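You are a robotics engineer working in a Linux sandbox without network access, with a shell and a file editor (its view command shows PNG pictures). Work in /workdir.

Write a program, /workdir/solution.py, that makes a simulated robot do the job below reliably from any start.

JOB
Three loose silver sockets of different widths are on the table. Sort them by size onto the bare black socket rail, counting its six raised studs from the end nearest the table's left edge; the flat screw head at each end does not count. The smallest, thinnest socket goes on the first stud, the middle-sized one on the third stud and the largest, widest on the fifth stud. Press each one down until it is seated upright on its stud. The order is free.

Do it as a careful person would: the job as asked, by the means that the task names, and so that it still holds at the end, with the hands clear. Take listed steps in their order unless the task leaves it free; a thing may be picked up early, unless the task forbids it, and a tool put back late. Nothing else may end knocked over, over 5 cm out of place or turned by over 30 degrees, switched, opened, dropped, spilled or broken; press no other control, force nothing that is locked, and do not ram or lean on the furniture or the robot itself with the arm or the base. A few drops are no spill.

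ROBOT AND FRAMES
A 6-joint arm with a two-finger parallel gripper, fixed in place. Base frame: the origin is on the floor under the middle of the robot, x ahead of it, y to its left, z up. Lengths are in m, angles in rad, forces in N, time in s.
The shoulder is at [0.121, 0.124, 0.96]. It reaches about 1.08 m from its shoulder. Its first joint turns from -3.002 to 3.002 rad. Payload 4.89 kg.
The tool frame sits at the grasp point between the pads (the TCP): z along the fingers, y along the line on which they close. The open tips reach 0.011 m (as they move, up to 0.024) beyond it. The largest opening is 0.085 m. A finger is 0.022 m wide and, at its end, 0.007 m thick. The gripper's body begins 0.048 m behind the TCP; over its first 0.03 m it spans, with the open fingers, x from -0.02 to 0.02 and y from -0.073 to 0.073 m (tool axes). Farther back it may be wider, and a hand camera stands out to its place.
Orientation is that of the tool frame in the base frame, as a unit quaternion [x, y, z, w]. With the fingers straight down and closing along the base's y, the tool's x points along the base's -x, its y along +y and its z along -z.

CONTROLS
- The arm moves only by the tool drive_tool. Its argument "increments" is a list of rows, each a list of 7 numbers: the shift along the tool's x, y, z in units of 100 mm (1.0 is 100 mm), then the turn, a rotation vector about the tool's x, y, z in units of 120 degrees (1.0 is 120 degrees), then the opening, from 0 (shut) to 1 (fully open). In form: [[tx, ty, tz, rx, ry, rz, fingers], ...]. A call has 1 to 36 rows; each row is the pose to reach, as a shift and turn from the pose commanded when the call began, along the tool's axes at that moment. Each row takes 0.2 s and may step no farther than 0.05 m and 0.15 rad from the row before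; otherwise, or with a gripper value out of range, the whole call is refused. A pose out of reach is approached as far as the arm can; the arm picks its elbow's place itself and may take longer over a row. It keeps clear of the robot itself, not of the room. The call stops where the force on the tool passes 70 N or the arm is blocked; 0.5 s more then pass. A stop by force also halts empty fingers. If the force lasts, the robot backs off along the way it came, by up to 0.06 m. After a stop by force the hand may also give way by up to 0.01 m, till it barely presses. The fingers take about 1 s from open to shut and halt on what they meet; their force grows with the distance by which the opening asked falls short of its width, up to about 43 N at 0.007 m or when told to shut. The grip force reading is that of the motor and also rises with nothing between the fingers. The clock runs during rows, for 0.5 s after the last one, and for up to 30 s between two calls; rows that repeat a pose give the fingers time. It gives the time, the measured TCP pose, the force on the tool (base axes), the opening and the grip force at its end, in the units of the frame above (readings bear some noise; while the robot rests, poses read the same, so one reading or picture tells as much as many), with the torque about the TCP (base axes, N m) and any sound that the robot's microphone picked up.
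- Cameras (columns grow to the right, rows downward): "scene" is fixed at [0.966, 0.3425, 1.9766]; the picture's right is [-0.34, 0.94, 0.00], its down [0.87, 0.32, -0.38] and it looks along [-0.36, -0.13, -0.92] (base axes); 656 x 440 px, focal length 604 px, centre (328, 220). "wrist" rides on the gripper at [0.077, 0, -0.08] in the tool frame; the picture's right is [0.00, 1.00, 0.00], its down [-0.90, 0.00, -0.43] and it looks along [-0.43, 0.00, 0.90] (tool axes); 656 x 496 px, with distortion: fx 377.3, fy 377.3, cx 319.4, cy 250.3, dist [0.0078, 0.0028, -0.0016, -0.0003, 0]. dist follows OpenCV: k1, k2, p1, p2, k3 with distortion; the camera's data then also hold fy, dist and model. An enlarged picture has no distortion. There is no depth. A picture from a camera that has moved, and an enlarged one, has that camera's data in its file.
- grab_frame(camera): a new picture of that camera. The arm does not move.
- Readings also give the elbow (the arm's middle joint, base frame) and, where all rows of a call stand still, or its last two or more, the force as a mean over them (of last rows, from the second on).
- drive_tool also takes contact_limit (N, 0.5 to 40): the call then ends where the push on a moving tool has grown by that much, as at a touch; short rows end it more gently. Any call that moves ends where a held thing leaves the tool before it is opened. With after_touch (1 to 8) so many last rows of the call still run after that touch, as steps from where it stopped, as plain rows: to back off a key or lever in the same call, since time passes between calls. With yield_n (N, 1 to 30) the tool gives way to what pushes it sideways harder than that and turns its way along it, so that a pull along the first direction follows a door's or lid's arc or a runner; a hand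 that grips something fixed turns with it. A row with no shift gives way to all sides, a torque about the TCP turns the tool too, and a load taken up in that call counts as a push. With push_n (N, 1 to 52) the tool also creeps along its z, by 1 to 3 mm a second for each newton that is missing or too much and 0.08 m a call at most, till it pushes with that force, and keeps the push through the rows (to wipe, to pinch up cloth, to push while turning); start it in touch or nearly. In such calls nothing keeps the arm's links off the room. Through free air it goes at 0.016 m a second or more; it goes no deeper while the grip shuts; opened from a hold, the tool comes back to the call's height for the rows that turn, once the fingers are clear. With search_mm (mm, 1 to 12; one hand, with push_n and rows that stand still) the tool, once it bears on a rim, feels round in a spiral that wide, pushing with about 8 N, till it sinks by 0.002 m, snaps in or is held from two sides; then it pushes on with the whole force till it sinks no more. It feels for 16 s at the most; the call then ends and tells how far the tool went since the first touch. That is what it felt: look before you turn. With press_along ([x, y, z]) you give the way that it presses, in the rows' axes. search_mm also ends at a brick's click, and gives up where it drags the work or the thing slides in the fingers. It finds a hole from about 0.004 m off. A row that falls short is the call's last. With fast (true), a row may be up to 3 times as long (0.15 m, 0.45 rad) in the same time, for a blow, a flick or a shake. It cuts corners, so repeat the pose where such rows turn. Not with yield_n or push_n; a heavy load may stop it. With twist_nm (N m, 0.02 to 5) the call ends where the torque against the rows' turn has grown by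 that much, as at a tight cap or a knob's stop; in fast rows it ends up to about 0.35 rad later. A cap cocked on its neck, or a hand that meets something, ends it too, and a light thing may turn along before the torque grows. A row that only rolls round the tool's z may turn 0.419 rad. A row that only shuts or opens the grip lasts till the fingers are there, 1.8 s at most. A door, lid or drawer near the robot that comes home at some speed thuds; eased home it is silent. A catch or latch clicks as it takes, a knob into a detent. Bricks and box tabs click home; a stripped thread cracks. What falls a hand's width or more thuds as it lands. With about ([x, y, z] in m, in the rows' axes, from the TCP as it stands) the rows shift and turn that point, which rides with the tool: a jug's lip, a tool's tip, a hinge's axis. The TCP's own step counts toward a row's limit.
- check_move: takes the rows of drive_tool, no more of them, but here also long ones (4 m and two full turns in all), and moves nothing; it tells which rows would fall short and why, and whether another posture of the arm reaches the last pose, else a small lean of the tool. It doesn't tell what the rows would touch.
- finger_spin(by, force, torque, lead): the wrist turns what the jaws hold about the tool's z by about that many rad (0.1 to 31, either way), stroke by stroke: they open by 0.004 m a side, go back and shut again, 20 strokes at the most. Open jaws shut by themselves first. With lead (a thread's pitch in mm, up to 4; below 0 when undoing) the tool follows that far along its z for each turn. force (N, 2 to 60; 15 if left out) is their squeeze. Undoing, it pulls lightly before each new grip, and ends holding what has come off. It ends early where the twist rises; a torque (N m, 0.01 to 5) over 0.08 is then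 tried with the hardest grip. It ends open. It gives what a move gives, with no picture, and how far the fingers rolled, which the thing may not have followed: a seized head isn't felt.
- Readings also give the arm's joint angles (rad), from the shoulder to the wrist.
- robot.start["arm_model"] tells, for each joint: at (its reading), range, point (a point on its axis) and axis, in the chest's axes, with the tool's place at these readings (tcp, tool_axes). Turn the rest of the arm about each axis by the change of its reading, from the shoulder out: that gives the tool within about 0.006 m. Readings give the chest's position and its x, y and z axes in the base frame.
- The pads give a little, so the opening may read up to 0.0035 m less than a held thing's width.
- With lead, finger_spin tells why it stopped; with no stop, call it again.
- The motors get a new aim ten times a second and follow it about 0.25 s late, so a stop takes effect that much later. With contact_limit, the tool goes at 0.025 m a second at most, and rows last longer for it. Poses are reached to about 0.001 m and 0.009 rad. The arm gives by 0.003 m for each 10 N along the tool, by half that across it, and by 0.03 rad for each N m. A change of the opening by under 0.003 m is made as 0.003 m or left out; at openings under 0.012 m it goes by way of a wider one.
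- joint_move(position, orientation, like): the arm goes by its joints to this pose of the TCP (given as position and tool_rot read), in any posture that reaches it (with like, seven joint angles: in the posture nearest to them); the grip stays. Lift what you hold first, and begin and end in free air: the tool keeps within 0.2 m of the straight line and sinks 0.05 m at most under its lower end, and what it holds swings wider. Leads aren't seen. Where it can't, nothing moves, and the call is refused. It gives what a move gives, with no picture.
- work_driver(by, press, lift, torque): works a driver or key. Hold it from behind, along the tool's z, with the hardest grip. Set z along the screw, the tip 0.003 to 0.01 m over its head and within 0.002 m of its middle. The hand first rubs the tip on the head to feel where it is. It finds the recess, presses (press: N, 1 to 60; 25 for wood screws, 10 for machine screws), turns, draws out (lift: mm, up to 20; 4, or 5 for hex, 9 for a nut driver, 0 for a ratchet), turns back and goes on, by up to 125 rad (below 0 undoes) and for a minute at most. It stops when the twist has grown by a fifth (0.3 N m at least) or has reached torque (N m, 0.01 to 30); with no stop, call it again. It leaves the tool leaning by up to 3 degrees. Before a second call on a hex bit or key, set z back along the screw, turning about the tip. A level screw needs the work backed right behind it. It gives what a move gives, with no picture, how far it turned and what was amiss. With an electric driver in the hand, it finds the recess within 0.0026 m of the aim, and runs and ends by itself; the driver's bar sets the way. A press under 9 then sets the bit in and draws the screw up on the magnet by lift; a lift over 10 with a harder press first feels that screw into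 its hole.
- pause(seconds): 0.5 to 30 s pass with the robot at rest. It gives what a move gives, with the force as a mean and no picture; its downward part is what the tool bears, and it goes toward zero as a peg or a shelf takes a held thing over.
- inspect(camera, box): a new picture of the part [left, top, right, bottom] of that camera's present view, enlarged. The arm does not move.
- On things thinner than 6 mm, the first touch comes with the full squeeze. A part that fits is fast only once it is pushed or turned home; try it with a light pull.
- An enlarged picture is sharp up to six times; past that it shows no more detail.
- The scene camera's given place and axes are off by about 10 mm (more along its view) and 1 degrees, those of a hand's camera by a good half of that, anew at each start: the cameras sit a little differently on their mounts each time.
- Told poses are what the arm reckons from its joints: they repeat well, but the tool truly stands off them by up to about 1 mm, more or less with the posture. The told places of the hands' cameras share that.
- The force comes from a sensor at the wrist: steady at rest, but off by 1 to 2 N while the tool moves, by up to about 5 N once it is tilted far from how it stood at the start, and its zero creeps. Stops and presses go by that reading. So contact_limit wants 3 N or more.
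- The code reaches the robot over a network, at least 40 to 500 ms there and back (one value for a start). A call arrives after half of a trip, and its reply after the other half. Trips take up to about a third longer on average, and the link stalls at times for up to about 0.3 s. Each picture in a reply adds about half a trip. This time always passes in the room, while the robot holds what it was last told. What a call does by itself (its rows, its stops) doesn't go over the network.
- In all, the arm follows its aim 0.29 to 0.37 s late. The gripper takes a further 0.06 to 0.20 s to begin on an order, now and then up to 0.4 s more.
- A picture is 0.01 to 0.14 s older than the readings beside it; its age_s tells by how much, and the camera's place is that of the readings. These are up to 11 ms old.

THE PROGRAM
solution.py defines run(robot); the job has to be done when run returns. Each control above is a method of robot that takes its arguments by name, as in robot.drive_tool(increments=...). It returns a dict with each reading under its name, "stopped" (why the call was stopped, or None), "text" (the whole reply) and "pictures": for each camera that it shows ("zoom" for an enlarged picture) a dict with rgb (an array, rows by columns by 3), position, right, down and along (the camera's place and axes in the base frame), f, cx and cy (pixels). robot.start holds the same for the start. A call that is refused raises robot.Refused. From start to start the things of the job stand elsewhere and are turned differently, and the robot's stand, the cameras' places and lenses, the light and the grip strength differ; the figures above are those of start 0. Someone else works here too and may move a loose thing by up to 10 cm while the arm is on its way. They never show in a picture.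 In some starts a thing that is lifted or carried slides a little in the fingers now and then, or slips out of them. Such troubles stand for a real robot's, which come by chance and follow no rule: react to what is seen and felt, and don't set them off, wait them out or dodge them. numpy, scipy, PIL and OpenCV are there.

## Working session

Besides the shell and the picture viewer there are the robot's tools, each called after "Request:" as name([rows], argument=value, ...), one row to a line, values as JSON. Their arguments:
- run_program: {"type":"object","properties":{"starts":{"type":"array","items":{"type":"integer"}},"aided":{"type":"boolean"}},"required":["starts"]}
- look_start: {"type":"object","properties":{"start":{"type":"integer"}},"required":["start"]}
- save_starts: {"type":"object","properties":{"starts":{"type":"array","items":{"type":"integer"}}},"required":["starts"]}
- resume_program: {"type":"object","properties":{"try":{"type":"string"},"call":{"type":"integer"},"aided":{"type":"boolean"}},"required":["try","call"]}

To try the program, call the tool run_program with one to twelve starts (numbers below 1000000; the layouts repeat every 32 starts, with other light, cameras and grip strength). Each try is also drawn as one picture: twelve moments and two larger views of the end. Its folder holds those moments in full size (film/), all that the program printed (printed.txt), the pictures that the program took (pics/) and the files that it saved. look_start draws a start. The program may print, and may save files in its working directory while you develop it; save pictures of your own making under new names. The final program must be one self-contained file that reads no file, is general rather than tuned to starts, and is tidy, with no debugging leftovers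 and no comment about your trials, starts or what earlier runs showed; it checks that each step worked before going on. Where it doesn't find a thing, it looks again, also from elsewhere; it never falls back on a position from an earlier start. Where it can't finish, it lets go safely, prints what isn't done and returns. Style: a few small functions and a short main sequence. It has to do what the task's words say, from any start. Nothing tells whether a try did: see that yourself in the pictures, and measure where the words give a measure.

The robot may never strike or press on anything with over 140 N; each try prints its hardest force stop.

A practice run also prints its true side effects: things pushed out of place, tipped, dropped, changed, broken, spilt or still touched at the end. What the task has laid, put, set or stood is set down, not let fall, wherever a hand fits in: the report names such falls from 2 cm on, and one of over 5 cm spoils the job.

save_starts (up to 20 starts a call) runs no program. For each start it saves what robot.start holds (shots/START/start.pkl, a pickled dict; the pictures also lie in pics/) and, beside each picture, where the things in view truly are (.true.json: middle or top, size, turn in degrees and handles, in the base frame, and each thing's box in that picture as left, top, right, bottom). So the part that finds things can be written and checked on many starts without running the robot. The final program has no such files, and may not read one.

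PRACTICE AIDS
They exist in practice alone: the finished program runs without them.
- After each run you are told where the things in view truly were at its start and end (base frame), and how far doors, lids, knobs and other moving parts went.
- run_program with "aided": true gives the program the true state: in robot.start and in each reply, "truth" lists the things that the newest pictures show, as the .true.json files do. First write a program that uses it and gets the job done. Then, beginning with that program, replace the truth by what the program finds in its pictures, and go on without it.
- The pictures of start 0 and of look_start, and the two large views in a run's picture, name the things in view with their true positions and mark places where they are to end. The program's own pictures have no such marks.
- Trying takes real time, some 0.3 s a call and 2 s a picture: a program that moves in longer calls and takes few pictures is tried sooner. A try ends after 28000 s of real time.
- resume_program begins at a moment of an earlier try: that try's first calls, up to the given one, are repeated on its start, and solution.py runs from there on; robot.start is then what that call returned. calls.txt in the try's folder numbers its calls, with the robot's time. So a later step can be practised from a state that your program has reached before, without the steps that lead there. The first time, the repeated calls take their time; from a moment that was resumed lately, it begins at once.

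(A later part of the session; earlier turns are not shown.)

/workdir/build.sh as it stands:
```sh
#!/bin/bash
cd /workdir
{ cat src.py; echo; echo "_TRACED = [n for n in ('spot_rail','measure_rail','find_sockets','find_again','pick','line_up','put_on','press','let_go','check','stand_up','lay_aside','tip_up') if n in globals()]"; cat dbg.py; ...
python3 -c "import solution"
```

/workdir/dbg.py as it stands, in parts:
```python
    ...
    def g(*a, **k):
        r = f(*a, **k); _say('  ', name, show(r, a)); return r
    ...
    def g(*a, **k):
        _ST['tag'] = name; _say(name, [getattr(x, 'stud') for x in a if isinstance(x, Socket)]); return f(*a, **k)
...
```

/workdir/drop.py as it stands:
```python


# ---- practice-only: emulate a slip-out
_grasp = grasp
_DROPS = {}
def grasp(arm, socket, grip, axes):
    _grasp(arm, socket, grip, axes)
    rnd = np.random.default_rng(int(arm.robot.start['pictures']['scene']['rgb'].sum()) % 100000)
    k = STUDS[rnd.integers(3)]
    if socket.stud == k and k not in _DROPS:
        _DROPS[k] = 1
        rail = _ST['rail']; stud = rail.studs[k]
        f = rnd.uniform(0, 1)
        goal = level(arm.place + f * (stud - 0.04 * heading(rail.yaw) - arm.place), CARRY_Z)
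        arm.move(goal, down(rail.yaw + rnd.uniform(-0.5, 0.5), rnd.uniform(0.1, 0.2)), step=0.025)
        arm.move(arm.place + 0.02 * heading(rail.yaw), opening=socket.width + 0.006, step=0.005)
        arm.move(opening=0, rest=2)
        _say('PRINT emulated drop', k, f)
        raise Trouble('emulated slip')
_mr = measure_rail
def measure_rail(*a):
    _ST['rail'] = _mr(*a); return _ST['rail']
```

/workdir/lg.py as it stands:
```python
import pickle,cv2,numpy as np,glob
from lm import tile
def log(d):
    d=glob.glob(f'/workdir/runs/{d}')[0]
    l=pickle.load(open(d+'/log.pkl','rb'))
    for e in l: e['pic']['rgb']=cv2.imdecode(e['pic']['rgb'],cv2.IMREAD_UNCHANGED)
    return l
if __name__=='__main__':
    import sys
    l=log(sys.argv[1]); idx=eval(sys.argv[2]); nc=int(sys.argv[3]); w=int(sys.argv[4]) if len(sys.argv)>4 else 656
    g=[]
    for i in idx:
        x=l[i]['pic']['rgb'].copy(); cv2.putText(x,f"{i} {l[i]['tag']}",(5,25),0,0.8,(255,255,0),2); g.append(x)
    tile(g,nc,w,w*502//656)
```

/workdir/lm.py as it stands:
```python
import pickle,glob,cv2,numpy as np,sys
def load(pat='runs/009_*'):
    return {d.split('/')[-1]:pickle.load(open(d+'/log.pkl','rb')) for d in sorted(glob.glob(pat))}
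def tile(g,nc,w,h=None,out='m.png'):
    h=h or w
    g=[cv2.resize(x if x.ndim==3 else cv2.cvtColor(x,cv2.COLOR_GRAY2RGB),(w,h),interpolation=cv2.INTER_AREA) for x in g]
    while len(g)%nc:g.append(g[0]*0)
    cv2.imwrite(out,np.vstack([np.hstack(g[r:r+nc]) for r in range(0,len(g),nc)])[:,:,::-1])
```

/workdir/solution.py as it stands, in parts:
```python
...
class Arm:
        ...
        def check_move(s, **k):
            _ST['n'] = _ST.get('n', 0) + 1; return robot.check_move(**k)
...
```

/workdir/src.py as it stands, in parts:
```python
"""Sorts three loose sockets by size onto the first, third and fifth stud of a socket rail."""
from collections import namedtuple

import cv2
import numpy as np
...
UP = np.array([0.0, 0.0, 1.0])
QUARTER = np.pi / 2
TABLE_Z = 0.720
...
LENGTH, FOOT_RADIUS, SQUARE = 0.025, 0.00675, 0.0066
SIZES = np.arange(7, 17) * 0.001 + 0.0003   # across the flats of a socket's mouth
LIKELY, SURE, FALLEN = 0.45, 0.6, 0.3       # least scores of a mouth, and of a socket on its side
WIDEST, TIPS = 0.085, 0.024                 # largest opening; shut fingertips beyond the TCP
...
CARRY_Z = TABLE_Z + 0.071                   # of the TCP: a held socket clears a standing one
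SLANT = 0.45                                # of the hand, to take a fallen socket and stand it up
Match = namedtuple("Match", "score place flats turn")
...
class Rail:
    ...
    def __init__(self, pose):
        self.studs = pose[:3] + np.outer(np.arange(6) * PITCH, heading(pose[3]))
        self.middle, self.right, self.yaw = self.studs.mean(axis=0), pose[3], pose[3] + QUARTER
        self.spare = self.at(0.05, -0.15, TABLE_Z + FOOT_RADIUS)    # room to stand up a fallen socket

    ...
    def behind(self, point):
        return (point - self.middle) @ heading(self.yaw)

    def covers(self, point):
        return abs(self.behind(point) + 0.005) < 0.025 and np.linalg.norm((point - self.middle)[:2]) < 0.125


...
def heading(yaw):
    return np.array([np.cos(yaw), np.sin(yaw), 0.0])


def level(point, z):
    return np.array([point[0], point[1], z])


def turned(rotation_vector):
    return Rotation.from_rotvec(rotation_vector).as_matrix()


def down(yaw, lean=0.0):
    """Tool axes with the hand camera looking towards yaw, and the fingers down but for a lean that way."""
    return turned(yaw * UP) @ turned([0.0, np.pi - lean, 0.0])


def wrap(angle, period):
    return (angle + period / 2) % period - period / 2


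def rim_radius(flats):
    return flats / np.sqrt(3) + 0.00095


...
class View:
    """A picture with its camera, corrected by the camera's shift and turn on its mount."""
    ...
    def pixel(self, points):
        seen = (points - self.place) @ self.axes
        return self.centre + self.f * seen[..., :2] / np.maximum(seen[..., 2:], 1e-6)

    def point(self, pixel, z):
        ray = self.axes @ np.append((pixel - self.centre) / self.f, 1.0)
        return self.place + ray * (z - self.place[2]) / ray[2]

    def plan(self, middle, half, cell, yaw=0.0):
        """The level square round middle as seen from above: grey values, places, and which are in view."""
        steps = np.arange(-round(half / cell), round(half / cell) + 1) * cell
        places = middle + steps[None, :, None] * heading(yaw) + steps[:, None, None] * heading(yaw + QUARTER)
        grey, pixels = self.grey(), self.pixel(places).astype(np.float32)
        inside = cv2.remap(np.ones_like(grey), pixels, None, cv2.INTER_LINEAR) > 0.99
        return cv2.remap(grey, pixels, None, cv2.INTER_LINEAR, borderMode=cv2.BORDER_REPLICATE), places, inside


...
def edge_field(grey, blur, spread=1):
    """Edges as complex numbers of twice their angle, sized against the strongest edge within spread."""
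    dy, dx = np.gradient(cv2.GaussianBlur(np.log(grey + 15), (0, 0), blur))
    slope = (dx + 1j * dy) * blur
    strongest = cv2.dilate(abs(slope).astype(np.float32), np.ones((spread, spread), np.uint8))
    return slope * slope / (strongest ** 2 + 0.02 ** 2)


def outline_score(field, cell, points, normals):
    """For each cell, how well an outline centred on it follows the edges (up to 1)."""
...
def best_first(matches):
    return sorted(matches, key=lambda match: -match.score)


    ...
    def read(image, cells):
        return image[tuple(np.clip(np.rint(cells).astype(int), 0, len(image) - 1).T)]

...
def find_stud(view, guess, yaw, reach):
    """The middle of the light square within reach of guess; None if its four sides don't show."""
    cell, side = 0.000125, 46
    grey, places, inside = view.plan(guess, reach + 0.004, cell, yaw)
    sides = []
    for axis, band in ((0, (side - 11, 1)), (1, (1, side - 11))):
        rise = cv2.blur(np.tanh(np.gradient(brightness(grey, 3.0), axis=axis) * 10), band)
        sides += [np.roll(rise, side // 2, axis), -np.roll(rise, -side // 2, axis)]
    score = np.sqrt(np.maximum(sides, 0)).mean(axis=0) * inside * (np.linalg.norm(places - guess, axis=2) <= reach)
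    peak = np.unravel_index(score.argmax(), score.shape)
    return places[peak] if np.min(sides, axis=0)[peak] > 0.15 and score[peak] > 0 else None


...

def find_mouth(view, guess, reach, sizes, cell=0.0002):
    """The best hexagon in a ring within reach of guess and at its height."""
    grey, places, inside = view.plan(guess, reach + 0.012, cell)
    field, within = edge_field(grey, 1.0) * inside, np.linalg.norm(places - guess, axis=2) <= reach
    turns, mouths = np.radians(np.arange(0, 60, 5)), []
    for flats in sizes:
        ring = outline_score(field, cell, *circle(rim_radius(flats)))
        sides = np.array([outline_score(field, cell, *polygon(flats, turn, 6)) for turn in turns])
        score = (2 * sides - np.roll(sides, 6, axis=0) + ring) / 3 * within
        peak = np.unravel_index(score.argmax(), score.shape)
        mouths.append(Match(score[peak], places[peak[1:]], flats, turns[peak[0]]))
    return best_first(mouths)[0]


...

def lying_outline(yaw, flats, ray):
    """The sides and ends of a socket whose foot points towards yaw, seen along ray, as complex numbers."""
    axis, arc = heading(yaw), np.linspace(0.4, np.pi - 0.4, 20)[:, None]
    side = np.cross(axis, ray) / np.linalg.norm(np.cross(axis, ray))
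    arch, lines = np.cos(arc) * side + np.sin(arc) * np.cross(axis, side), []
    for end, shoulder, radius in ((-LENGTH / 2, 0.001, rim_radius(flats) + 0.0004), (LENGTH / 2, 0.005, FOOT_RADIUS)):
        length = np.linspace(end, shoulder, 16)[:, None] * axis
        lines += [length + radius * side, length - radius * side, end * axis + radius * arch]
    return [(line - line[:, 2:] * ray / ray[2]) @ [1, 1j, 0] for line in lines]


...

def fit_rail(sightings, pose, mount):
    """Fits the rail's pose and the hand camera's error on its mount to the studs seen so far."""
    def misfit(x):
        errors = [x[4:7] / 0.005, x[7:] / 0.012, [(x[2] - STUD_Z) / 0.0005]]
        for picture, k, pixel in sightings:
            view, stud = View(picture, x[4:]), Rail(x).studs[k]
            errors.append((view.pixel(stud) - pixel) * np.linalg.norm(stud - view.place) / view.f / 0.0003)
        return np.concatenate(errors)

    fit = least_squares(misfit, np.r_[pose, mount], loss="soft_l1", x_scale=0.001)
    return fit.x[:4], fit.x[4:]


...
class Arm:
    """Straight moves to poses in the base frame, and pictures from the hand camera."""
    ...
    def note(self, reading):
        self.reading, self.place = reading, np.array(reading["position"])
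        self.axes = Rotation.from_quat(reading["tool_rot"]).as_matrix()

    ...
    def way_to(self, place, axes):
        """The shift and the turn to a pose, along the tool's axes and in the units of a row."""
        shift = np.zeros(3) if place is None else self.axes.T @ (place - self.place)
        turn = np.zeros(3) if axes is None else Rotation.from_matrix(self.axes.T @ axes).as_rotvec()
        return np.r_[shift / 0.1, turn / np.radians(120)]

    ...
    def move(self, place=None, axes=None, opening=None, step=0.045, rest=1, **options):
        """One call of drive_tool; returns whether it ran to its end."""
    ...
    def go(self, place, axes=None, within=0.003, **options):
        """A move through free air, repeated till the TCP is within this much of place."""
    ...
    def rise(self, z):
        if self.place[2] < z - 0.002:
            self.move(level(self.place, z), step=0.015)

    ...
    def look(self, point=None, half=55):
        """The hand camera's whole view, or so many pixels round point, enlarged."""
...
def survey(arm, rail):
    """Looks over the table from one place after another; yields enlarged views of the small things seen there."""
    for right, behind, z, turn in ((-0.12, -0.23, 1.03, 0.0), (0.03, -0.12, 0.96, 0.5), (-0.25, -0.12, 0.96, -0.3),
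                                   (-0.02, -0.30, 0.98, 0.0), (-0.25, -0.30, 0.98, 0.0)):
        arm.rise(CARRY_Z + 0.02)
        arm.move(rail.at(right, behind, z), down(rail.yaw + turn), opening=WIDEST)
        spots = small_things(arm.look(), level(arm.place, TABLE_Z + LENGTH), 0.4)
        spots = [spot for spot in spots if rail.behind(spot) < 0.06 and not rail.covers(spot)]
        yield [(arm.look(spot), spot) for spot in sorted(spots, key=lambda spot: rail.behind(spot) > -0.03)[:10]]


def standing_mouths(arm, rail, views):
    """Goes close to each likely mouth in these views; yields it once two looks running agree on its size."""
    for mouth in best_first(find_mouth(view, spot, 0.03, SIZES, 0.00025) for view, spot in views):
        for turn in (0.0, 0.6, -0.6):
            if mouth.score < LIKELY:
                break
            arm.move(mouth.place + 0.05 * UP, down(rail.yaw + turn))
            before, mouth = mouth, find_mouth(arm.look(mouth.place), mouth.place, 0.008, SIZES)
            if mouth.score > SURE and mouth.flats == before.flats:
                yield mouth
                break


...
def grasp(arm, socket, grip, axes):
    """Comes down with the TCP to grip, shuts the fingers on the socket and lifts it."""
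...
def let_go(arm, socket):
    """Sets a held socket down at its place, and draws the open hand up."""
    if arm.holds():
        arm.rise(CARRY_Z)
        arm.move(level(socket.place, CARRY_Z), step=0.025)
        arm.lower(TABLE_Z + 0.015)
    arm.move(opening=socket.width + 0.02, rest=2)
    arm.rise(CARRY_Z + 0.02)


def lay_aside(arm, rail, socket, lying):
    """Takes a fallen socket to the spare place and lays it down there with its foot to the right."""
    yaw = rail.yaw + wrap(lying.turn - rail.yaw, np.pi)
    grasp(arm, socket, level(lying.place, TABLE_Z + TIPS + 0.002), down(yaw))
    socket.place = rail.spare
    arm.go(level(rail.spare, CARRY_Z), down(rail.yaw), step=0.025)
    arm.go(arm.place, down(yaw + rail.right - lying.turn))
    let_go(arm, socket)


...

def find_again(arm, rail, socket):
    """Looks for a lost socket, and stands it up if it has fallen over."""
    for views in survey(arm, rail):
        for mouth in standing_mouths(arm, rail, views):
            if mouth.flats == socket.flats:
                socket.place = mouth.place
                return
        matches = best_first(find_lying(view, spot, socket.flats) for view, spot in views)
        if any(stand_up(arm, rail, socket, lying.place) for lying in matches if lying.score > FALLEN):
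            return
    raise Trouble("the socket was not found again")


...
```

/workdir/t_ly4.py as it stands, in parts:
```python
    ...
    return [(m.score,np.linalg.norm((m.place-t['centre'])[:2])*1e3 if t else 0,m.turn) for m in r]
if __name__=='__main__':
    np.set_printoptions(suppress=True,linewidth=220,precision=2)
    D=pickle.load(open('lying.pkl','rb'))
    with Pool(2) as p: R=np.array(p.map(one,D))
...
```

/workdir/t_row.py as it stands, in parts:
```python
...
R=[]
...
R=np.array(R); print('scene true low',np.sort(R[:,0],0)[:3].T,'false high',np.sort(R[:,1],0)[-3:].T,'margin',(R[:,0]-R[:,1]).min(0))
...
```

```bash
cd /workdir && cat > t_ly5.py <<'EOF'
from src import *
import pickle,sys,time
from multiprocessing import Pool
def outline(axis, flats, ray):
    arc = np.linspace(0.3, np.pi - 0.3, 20)[:, None]
    side = np.cross(axis, ray) / np.linalg.norm(np.cross(axis, ray))
    arch, lines = np.cos(arc) * side + np.sin(arc) * np.cross(axis, side), []
    for end, shoulder, radius in ((-0.0122, 0.0025, rim_radius(flats) + 0.0005), (0.0122, 0.005, FOOT_RADIUS)):
        length = np.linspace(end, shoulder, 20)[:, None] * axis
        lines += [length + radius * side, length - radius * side, end * axis + radius * arch]
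    seen=ray+np.array(lines)
    return (seen*ray[2]/seen[...,2:]-ray)@[1,1j,0]
def sharp(grey,k,f=2.5):
    return edge_field(np.exp(np.log(grey + 15) - cv2.GaussianBlur(np.log(grey + 15), (0, 0), f*k) + 4) - 15, k)
def fl(view, guess, flats):
    guess = view.point(view.pixel(guess), TABLE_Z + rim_radius(flats) + 0.0005); out=[]
    for cell,k,f in ((0.0003,1.0,2.5),(0.0004,0.8,2.5),(0.0003,1.0,5)):
        grey, places, inside = view.plan(guess, 0.035, cell)
        field, ray = sharp(grey,k,f) * inside, guess-view.place
        n=round(0.02/cell); c=len(grey)//2; P=np.pad(field,40); ms=[[],[]]
        for j,tilt in enumerate((0,0.14)):
          for yaw in np.radians(np.arange(0, 360, 5)):
            L=outline(heading(yaw)-tilt*UP,flats,ray); w=np.gradient(L,axis=1); nn=-(w/abs(w))**2
            ij=np.rint(np.stack([L.imag,L.real],-1)/cell).astype(int)+c+40-n
            re,im=P.real.astype(np.float32),P.imag.astype(np.float32)
            parts=np.array([sum(re[i:i+2*n+1,jj:jj+2*n+1]*np.float32(q.real)+im[i:i+2*n+1,jj:jj+2*n+1]*np.float32(q.imag) for (i,jj),q in zip(a,b))/20 for a,b in zip(ij,nn)])
            score=(parts.mean(0)+parts.min(0))/2
            peak = np.unravel_index(score.argmax(), score.shape)
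            ms[j].append(Match(score[peak], places[peak[0]+c-n,peak[1]+c-n], flats, yaw))
        out+=[best_first(ms[0])[0],best_first(ms[0]+ms[1])[0]]
    return out
def one(x):
    r=fl(View(x['pic'],x['mount']),x['guess'],x['flats']); t=x['t']
    return [(m.score,np.linalg.norm((m.place-t['centre'])[:2])*1e3 if t else 0,m.turn) for m in r]
if __name__=='__main__':
    np.set_printoptions(suppress=True,linewidth=220,precision=2)
    D=pickle.load(open('lying.pkl','rb'))
    with Pool(2) as p: R=np.array(p.map(one,D))
    pickle.dump(R,open('ly5.pkl','wb'))
    for kind in('far','close'):
        P=np.array([x['kind']==kind and x['t'] is not None for x in D]); N=np.array([x['kind']==kind and x['t'] is None for x in D])
        print(kind); print(np.c_[np.sort(R[P,:,0],0)[:6].T,np.sort(R[N,:,0],0)[-6:].T,np.sort(R[P,:,1],0)[-4:].T])
    R4=pickle.load(open('ly4.pkl','rb'))
    print([(D[i]['name'],D[i]['kind'],R[i,1,0].round(2),R4[i,1,0].round(2)) for i in range(len(D)) if D[i]['kind']=='close' and ((D[i]['t'] is None and R4[i,1,0]>0.32) or (D[i]['t'] and R4[i,1,0]<0.4))])
    print('direction disagreements',[(D[i]['name'],D[i]['flats']) for i in range(len(D)) if D[i]['t'] and np.cos(R[i,1,2]-R4[i,1,2])<0])
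EOF
time OMP_NUM_THREADS=1 timeout 570 python3 t_ly5.py
```

```text
far
[[0.28 0.3  0.33 0.35 0.38 0.39 0.36 0.39 0.39 0.41 0.47 0.49 2.44 2.55 2.86 3.45]
 [0.34 0.35 0.36 0.39 0.39 0.4  0.38 0.42 0.42 0.42 0.47 0.49 2.44 2.55 2.57 3.45]
 [0.25 0.3  0.31 0.31 0.33 0.34 0.38 0.38 0.4  0.41 0.44 0.5  2.6  2.68 2.7  3.2 ]
 [0.3  0.32 0.33 0.33 0.34 0.36 0.38 0.4  0.41 0.44 0.44 0.5  2.22 2.68 2.97 3.2 ]
 [0.36 0.37 0.4  0.4  0.41 0.41 0.39 0.42 0.44 0.44 0.53 0.53 2.59 2.69 3.45 4.59]
 [0.38 0.4  0.41 0.42 0.42 0.44 0.41 0.44 0.46 0.47 0.53 0.53 2.47 2.59 3.45 4.59]]
close
[[0.24 0.29 0.31 0.31 0.37 0.37 0.27 0.28 0.28 0.28 0.29 0.3  2.48 2.63 2.84 5.15]
 [0.29 0.31 0.37 0.4  0.41 0.42 0.3  0.3  0.32 0.34 0.35 0.36 2.63 2.84 3.22 4.93]
 [0.2  0.3  0.3  0.31 0.35 0.36 0.26 0.28 0.28 0.28 0.29 0.29 2.95 4.88 6.68 7.88]
 [0.28 0.3  0.31 0.36 0.36 0.4  0.28 0.28 0.29 0.3  0.3  0.32 3.39 4.88 6.68 7.67]
 [0.3  0.33 0.37 0.41 0.42 0.42 0.3  0.32 0.32 0.32 0.32 0.33 2.58 2.66 4.64 5.15]
 [0.37 0.41 0.42 0.44 0.46 0.46 0.32 0.33 0.33 0.35 0.35 0.42 2.5  2.58 2.66 4.93]]
[('021_start13 46', 'close', np.float64(0.31), np.float64(0.3)), ('021_start20 61', 'close', np.float64(0.35), np.float64(0.33)), ('021_start20 76', 'close', np.float64(0.32), np.float64(0.33)), ('021_start20 147', 'close', np.float64(0.46), np.float64(0.34)), ('021_start21 90', 'close', np.float64(0.36), np.float64(0.41))]
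direction disagreements [('26', 0.0083), ('020_start100002 39', 0.0083), ('020_start100002 47', 0.0083), ('020_start100002 48', 0.0083)]
real	1m37.941s
user	3m10.810s
sys	0m0.423s
```

```bash
cd /workdir && python3 - <<'EOF'
import pickle,numpy as np,collections
D=pickle.load(open('lying.pkl','rb')); R=pickle.load(open('ly5.pkl','rb')); R4=pickle.load(open('ly4.pkl','rb'))
G=collections.defaultdict(list)
for x,r,r4 in zip(D,R,R4):
    if x['t']: G[(x['flats'],tuple(x['t']['centre']))].append((int(np.degrees(r[5,2])),int(np.degrees(r4[1,2]))))
for k in sorted(G): print(k,G[k])
EOF
```

```text
(0.0083, (0.013, 0.646, 0.727)) [(14, 16), (190, 192), (195, 194)]
(0.0083, (0.189, 0.592, 0.727)) [(315, 312), (310, 131), (130, 130)]
(0.0083, (0.2, 0.66, 0.727)) [(285, 96), (280, 98)]
(0.0083, (0.269, 0.669, 0.727)) [(200, 196), (200, 197), (20, 202)]
(0.0083, (0.282, 0.615, 0.727)) [(170, 170), (355, 173), (170, 170)]
(0.0083, (0.36, 0.612, 0.727)) [(180, 0)]
(0.0123, (-0.01, 0.61, 0.729)) [(325, 322), (325, 322), (320, 323)]
(0.0123, (0.061, 0.695, 0.729)) [(130, 130), (130, 131), (130, 129)]
(0.0123, (0.143, 0.742, 0.729)) [(270, 268), (275, 272), (270, 269), (270, 269), (270, 269), (270, 267), (270, 267)]
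(0.0123, (0.185, 0.818, 0.729)) [(250, 249), (245, 253), (250, 249), (250, 250)]
(0.0123, (0.203, 0.637, 0.729)) [(0, 171), (170, 170), (170, 170)]
(0.0123, (0.214, 0.668, 0.729)) [(180, 180), (180, 179), (175, 177)]
(0.0123, (0.27, 0.946, 0.729)) [(340, 335)]
(0.0123, (0.313, 0.711, 0.728)) [(355, 359)]
(0.0123, (0.415, 0.714, 0.729)) [(0, -2)]
(0.0123, (0.432, 0.473, 0.729)) [(225, 229), (230, 230)]
(0.0123, (0.691, 0.245, 0.728)) [(315, 314)]
(0.0143, (0.234, 0.727, 0.73)) [(195, 193), (195, 194), (195, 195)]
(0.0143, (0.278, 0.825, 0.73)) [(239, 238), (239, 238), (235, 238)]
(0.0143, (0.282, 0.829, 0.73)) [(235, 234), (235, 234), (235, 234), (235, 234)]
(0.0143, (0.3, 0.623, 0.73)) [(165, 167), (165, 166), (165, 166)]
(0.0143, (0.317, 0.713, 0.73)) [(355, -1)]
(0.0143, (0.335, 0.605, 0.73)) [(35, 34), (35, 31), (35, 34)]
(0.0143, (0.419, 0.679, 0.73)) [(320, 320), (315, 321), (315, 318)]
(0.0143, (0.684, 0.236, 0.73)) [(315, 315)]
(0.0143, (0.79, 0.315, 0.73)) [(225, 225), (215, 218)]
```

```bash
cd /workdir && python3 - <<'EOF'
s=open('src.py').read()
def rep(a,b):
    global s
    assert s.count(a)==1,(s.count(a),a)
    s=s.replace(a,b)
def between(a,b,new):
    global s
    i=s.index(a); j=s.index(b,i) if b else len(s)
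    s=s[:i]+new+s[j:]
rep('''    def plan(self, middle, half, cell, yaw=0.0):
        """The level square round middle as seen from above: grey values, places, and which are in view."""''',
'''    def plan(self, middle, half, cell, axes=np.eye(3)):
        """The square round middle along the first two axes, seen square on: grey values, places, which are in view."""''')
rep("steps[None, :, None] * heading(yaw) + steps[:, None, None] * heading(yaw + QUARTER)","steps[None, :, None] * axes[:, 0] + steps[:, None, None] * axes[:, 1]")
rep("view.plan(guess, reach + 0.004, cell, yaw)","view.plan(guess, reach + 0.004, cell, turned(yaw * UP))")
rep('''def find_mouth(view, guess, reach, sizes, cell=0.0002):
    """The best hexagon in a ring within reach of guess and at its height."""
    grey, places, inside = view.plan(guess, reach + 0.012, cell)''','''def find_mouth(view, guess, reach, sizes, cell=0.0002, axes=np.eye(3)):
    """The best hexagon in a ring within reach of guess, in the plane of the first two axes."""
    grey, places, inside = view.plan(guess, reach + 0.012, cell, axes)''')
between('def lying_outline(','def fit_rail(','''def lying_outline(axis, flats, ray):
    """The sides and ends of a socket lying at the end of ray, as complex numbers in the level plane there."""
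    side, arc = np.cross(axis, ray) / np.linalg.norm(np.cross(axis, ray)), np.linspace(0.3, np.pi - 0.3, 20)[:, None]
    arch, lines = np.cos(arc) * side + np.sin(arc) * np.cross(axis, side), []
    for end, shoulder, radius in ((-0.0122, 0.0025, rim_radius(flats) + 0.0005), (0.0122, 0.005, FOOT_RADIUS)):
        length = np.linspace(end, shoulder, 20)[:, None] * axis
        lines += [length + radius * side, length - radius * side, end * axis + radius * arch]
    rays = ray + np.array(lines)
    return (rays * ray[2] / rays[..., 2:] - ray) @ [1, 1j, 0]


def find_lying(view, guess, flats):
    """The best outline of a socket on its side near guess: its middle and the turn of its length."""
    cell, guess = 0.0003, view.point(view.pixel(guess), TABLE_Z + rim_radius(flats) + 0.0005)
    grey, places, inside = view.plan(guess, 0.035, cell)
    unshaded = 55 * (grey + 15) / np.exp(cv2.GaussianBlur(np.log(grey + 15), (0, 0), 5)) - 15
    field, matches = edge_field(unshaded, 1.0) * inside, []
    for yaw, dip in product(np.radians(np.arange(0, 360, 6)), (0.0, 0.14)):
        parts = [outline_score(field, cell, line, 1j * np.gradient(line) / abs(np.gradient(line)))
                 for line in lying_outline(heading(yaw) - dip * UP, flats, guess - view.place)]
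        score = (np.mean(parts, axis=0) + np.min(parts, axis=0)) / 2
        peak = np.unravel_index(score.argmax(), score.shape)
        matches.append(Match(score[peak], places[peak], flats, yaw))
    return best_first(matches)[0]


''')
rep("from collections import namedtuple\n","from collections import namedtuple\nfrom itertools import product\n")
open('src.py','w').write(s)
EOF
cat > t_end.py <<'EOF'
from src import *
from lg import *
import pickle,time
D=pickle.load(open('lying.pkl','rb')); g=[]
for x in D:
    if x['t'] and x['kind']=='close':
        v=View(x['pic'],x['mount']); t0=time.time(); m=find_lying(v,x['guess'],x['flats']); dt=time.time()-t0
        r=m.place-v.place; yaw=np.arctan2(r[1],r[0]); way=yaw+wrap(m.turn-yaw,np.pi)
        if abs(way-yaw)>0.55: continue
        axes=np.c_[heading(way+QUARTER),UP,heading(way)]; p=m.place-LENGTH/2*heading(way)
        h=find_mouth(v,p,0.005,[x['flats']],axes=axes)
        im=v.plan(p,0.017,0.0001,axes)[0][::-1].astype(np.uint8).copy(); cv2.putText(im,f"{h.score:.2f} {x['flats']*1e3:.0f} {m.score:.2f}",(5,30),0,1.0,255,2); g.append((h.score,im))
print(dt); g.sort(key=lambda a:a[0]); tile([a[1] for a in g],8,240)
EOF
python3 t_end.py
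```

```text
3.3181872367858887
```

View /workdir/m.png

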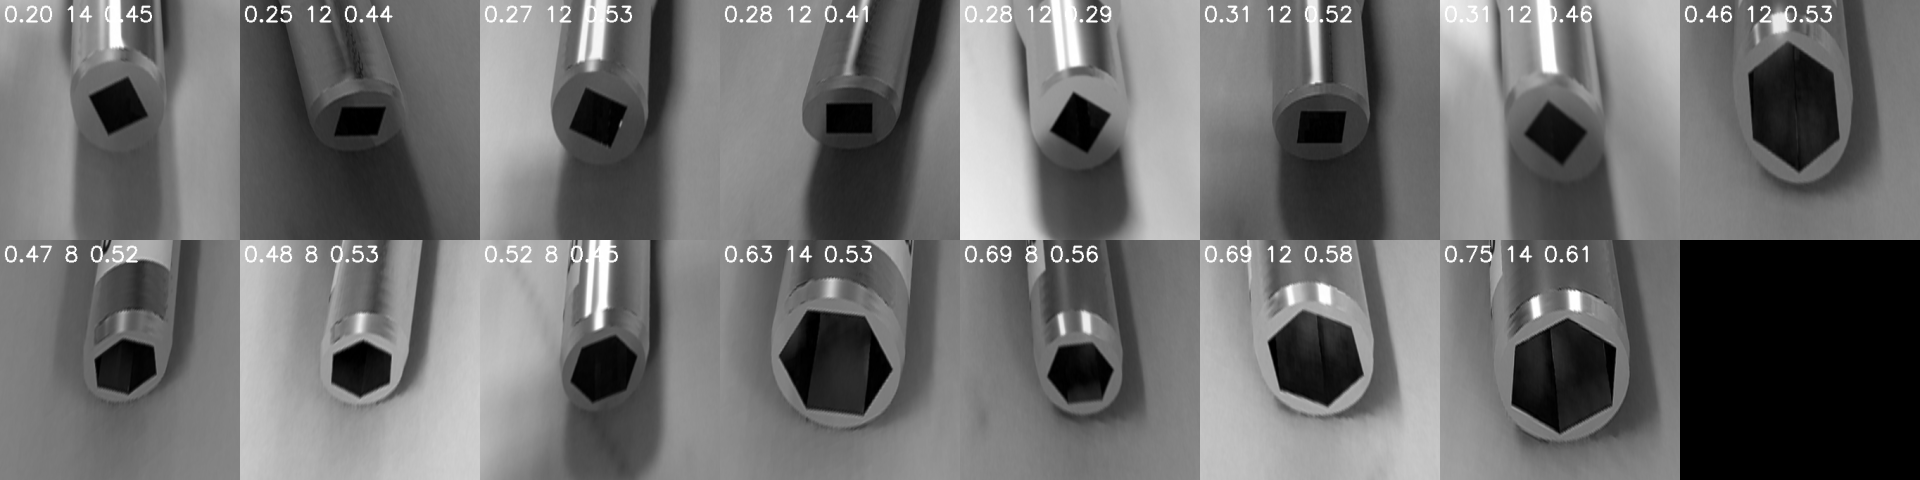

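```bash
cd /workdir && tail -22 runs/021_start20/trace.txt | cut -c1-230; python3 - <<'EOF'
s=open('src.py').read()
def rep(a,b):
    global s
    assert s.count(a)==1,(s.count(a),a)
    s=s.replace(a,b)
def between(a,b,new):
    global s
    i=s.index(a); j=s.index(b,i) if b else len(s)
    s=s[:i]+new+s[j:]
rep("0.45, 0.6, 0.3       #","0.45, 0.6, 0.37      #")
rep('''    def covers(self, point):''','''    def leaves_room(self, point):
        """Whether the arm can stand over point; the compressor is close behind the rail."""
        return self.behind(point) < 0.02

    def covers(self, point):''')
rep("if rail.behind(spot) < 0.06 and not rail.covers(spot)]","if rail.leaves_room(spot) and not rail.covers(spot)]")
rep('''            if mouth.score < LIKELY:
''','''            if mouth.score < LIKELY or not rail.leaves_room(mouth.place):
''')
rep('''    arm.rise(CARRY_Z + 0.02)


def lay_aside''','''    arm.rise(CARRY_Z + 0.02)
    arm.move(axes=down(np.arctan2(-arm.axes[0, 1], arm.axes[1, 1])))


def lay_aside''')
rep('and draws the open hand up."""','and draws the open hand up and upright."""')
between('def lay_aside(','def find_again(','''def lay_aside(arm, rail, socket, way):
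    """Takes a socket whose foot points this way to the spare place, and lays it down with its foot to the right."""
    yaw = rail.yaw + wrap(way - rail.yaw, np.pi)
    arm.go(arm.place, down(rail.yaw))
    grasp(arm, socket, level(socket.place, TABLE_Z + TIPS + 0.002), down(yaw))
    socket.place = rail.spare
    arm.go(level(rail.spare, CARRY_Z), down(rail.yaw), step=0.025)
    arm.go(arm.place, down(yaw + rail.right - way))
    let_go(arm, socket)


def tip_up(arm, rail, socket, way):
    """Looks at a lying socket's near end; if that is its mouth, takes it there aslant and sets it on its foot."""
    end, face = socket.place - LENGTH / 2 * heading(way), np.c_[heading(way + QUARTER), UP]
    arm.go(level(end, TABLE_Z + 0.06), down(way, SLANT))
    if find_mouth(arm.look(end), end, 0.005, [socket.flats], axes=face).score < LIKELY:
        return False
    grip = level(end + 0.0015 * heading(way), TABLE_Z + TIPS + 0.004)
    grasp(arm, socket, grip, down(way, SLANT))
    arm.go(level(socket.place, CARRY_Z), down(rail.right, SLANT - QUARTER))
    let_go(arm, socket)
    socket.place = level(socket.place - (grip - end)[2] * heading(rail.right), TABLE_Z + LENGTH)
    return True


def stand_up(arm, rail, socket, place):
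    """Stands up the socket that seems to lie at place; returns whether that was done."""
    for turn in (0.0, -0.5, 0.5, -0.25, 0.25):
        if not rail.leaves_room(place):
            break
        arm.go(level(place, CARRY_Z), down(rail.yaw + turn), opening=socket.width + 0.02)
        lying = find_lying(arm.look(place, 70), place, socket.flats)
        if lying.score < FALLEN or not rail.leaves_room(lying.place):
            continue
        socket.place, way, skew = lying.place, lying.turn, wrap(lying.turn - rail.right, np.pi)
        if np.linalg.norm(lying.place - rail.spare) < 0.04 and abs(skew) < 0.5:
            if tip_up(arm, rail, socket, rail.right + skew):
                return True
            way = rail.right + skew + np.pi
        lay_aside(arm, rail, socket, way)
        place = rail.spare
    return False


''')
open('src.py','w').write(s)
EOF
sed -i "s/rnd = np.random.default_rng(.*/rnd = np.random.default_rng(int(abs(arm.robot.start['pictures']['wrist']['right'][2]) * 1e7) % 1000)/; s/k = STUDS\[rnd.integers(3)\]/k = STUDS[(0, 0, 1, 2)[rnd.integers(4)]]/; s/f = rnd.uniform(0, 1)/f = rnd.uniform(0, 0.8)/" drop.py
./build.sh && cat drop.py >> solution.py && python3 -c "import solution"
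```

```text
     #307 695.7 [0.4065, 0.7137, 0.7481] [0.8, -0.2, -1.7] 0.0167   
     #308 697.5 [0.4063, 0.7137, 0.7913] [0.3, -0.1, -1.6] 0.0167   
     #309 700.8 [0.4157, 0.7131, 0.7911] [0.9, 2.3, 2.6] 0.0167   
let_go [2]
     #310 702.3 [0.4162, 0.7132, 0.7907] [0.6, 2.3, 2.9] 0.0167   
     #311 708.2 [0.4165, 0.714, 0.7461] [0.7, 1.9, 3.3] 0.0167 {'contact_limit': 5}  stopped in row 25: the force on the tool changed by as much as was asked; the commanded pose now lies on the r
     #312 710.3 [0.4165, 0.714, 0.7461] [0.9, 1.9, 2.8] 0.0376   
     #313 712.6 [0.416, 0.7128, 0.8108] [1.3, 2.3, 1.3] 0.0376   
put_on [2]
PRINT Stud 3: the stud is out of reach.
let_go [2]
     #324 718.3 [0.416, 0.7128, 0.8108] [1.2, 2.8, 1.5] 0.0376   
check []
     #325 720.7 [0.416, 0.7128, 0.8108] [1.6, 2.6, 1.4] 0.0851   
     #326 721.9 [0.416, 0.7128, 0.8107] [1.7, 2.6, 1.6] 0.0851   
     #327 look 148 [(0.014, [0.282, 0.862, 0.742], -179.0, 0), (0.017, [0.399, 0.714, 0.732], -89.0, 0), (0.019, [0.414, 0.862, 0.742], -179.0, 0)]
   find_mouth 0.82 [0.2864, 0.8627, 0.754] 8.3 turn 0 off [1.8, 0.4]
     #328 look 149 [(0.014, [0.282, 0.862, 0.742], -179.0, 0), (0.017, [0.399, 0.714, 0.732], -89.0, 0), (0.019, [0.414, 0.862, 0.742], -179.0, 0)]
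   find_mouth 0.08 [0.3502, 0.8583, 0.754] 12.3 turn 5 off [-0.4, -3.8]
     #329 look 150 [(0.014, [0.282, 0.862, 0.742], -179.0, 0), (0.017, [0.399, 0.714, 0.732], -89.0, 0), (0.019, [0.414, 0.862, 0.742], -179.0, 0)]
   find_mouth 0.00 [0.418, 0.8584, 0.754] 14.3 turn 30 off [1.4, -3.6]
PRINT Not done: the sockets for studs [3, 5]
```

```bash
cd /workdir && ls runs/021_start20; tail -20 runs/021_start20/calls.txt | cut -c1-420
```

```text
calls.txt
film
film.png
log.pkl
pics
printed.txt
solution.py
trace.txt
310 702.3 s drive_tool
311 708.2 s drive_tool
312 710.3 s drive_tool
313 712.6 s drive_tool
314 713.0 s check_move
315 713.4 s check_move
316 713.8 s check_move
317 714.2 s check_move
318 714.6 s check_move
319 715.0 s check_move
320 715.4 s check_move
321 715.8 s check_move
322 716.2 s check_move
323 716.5 s check_move
324 718.3 s drive_tool
325 720.7 s drive_tool
326 721.9 s drive_tool
327 722.2 s inspect
328 722.9 s inspect
329 723.5 s inspect
```

```bash
cd /workdir && cp src.py solution.py && cat >> solution.py <<'EOF'


def run(robot):
    a = Arm.__new__(Arm); a.robot = robot; a.opening = 0.0376; a.note(robot.start)
    print(robot.start['text'][:900])
    for name, p, R in (('untilt', None, down(0.0)), ('stud', np.array([0.348, 0.87, 0.791]), down(QUARTER))):
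        print(name, robot.check_move(increments=[[*a.way_to(p, R).tolist(), 0.4]]))
    a.move(axes=down(np.arctan2(-a.axes[0, 1], a.axes[1, 1]))); print(a.reading['text'][:900])
    print(robot.check_move(increments=[[*a.way_to(np.array([0.348, 0.87, 0.791]), down(QUARTER)).tolist(), 0.4]]))
EOF
```

```text
(no output)
```

Request:
resume_program(try="021_start20", call=313)

```text
start 20: the program ran to its end; ended at 717 s after 4 calls; force stops 0; side effects: none; picture: runs/022_start20/film.png
truly, at the start (base frame, m): socket middle [0.278, 0.642, 0.732], turned 149.0 degrees; socket stud middle [0.282, 0.862, 0.728], turned 0.0 degrees; socket middle [0.14, 0.719, 0.732], turned 164.0 degrees; socket stud middle [0.348, 0.862, 0.728], turned 0.0 degrees; socket middle [0.344, 0.696, 0.732], turned 146.0 degrees; socket stud middle [0.414, 0.862, 0.728], turned 0.0 degrees
truly, at the end (base frame, m): socket middle [0.282, 0.862, 0.742], turned -179.0 degrees; socket middle [0.399, 0.714, 0.732], turned -89.0 degrees; socket stud middle [0.348, 0.862, 0.728], turned 0.0 degrees; socket middle [0.414, 0.862, 0.742], turned -179.0 degrees; socket stud middle [0.414, 0.862, 0.728], turned 0.0 degrees; nut middle [0.511, 0.845, 0.724], turned 0.0 degrees; nut middle [0.539, 0.851, 0.724], turned 25.0 degrees; bolt middle [0.426, 0.915, 0.729], turned 35.0 degrees; nut middle [0.567, 0.857, 0.724], turned 50.0 degrees; bolt middle [0.351, 0.915, 0.729], turned 10.0 degrees; air line plug middle [0.505, 0.966, 0.726], turned 0.0 degrees; washer middle [0.65, 0.85, 0.721], turned 0.0 degrees; hex key middle [0.57, 0.98, 0.722], turned -50.0 degrees; washer middle [0.68, 0.858, 0.721], turned 0.0 degrees; spanner middle [0.12, 0.825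, 0.723], turned 3.0 degrees; washer middle [0.71, 0.85, 0.721], turned 0.0 degrees
time_s: 712.6
position: [0.416, 0.7126, 0.8104]
tool_rot: [0.003, 0.896, 0.005, -0.444]
wrist_force: [1.3, 2.3, 1.3]
moment: [-0.19, -0.1, 0.27]
width: 0.0376
finger_force: 0.0
joint angles: [0.763, 1.48, 0.0, 0.021, 0.749, 0.979, 0.531]
elbow: [0.361, 0.2979, 0.9981]
joints allow a turn about the tool's z of: [0.0, 0.0]
chest position: [0.0, -0.0001, 0.9601]
chest axes: [[1.0, 0.0, 0.0], [0.0, 1.0, 0.0], [0.0, 0.0, 1.0]]
untilt {'stopped': None, 'text': 'every row is in reach', 'every row is in reach': '', 'pictures': {}}
stud {'stopped': None, 'text': 'would fall short: row 1 (row 1: joint 3 at its end (1 is at the shoulder); short by 0.173 m and 1.78 rad; another posture of the arm reaches the last pose)', 'would fall short': 'row 1 (row 1: joint 3 at its end (1 is at the shoulder); short by 0.173 m and 1.78 rad; another posture of the arm reaches the last pose)', 'pictures': {}}
time_s: 716.1
position: [0.4171, 0.7141, 0.811]
tool_rot: [0.002, 1.0, -0.002, -0.002]
wrist_force: [0.5, 0.5, -0.6]
moment: [-0.06, 0.07, 0.01]
width: 0.0376
finger_force: 0.0
joint angles: [0.939, 0.906, 0.0, 1.11, 2.012, 1.569, 0.942]
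elbow: [0.2521, 0.274, 1.2221]
joints allow a turn about the tool's z of: [2.094, -4.014]
chest position: [0.0, -0.0001, 0.9601]
chest axes: [[1.0, 0.0, 0.0], [0.0, 1.0, 0.0], [0.0, 0.0, 1.0]]
{'stopped': None, 'text': 'every row is in reach', 'every row is in reach': '', 'pictures': {}}
```

```bash
cd /workdir && sed -i 's/self.at(0.05, -0.15, TABLE_Z + FOOT_RADIUS) /self.at(0.0, -0.18, TABLE_Z + FOOT_RADIUS)  /' src.py && grep -n "self.spare" src.py && ./build.sh && cat drop.py >> solution.py && python3 -c "import solution"
```

```text
47:        self.spare = self.at(0.0, -0.18, TABLE_Z + FOOT_RADIUS)     # room to stand up a fallen socket
```

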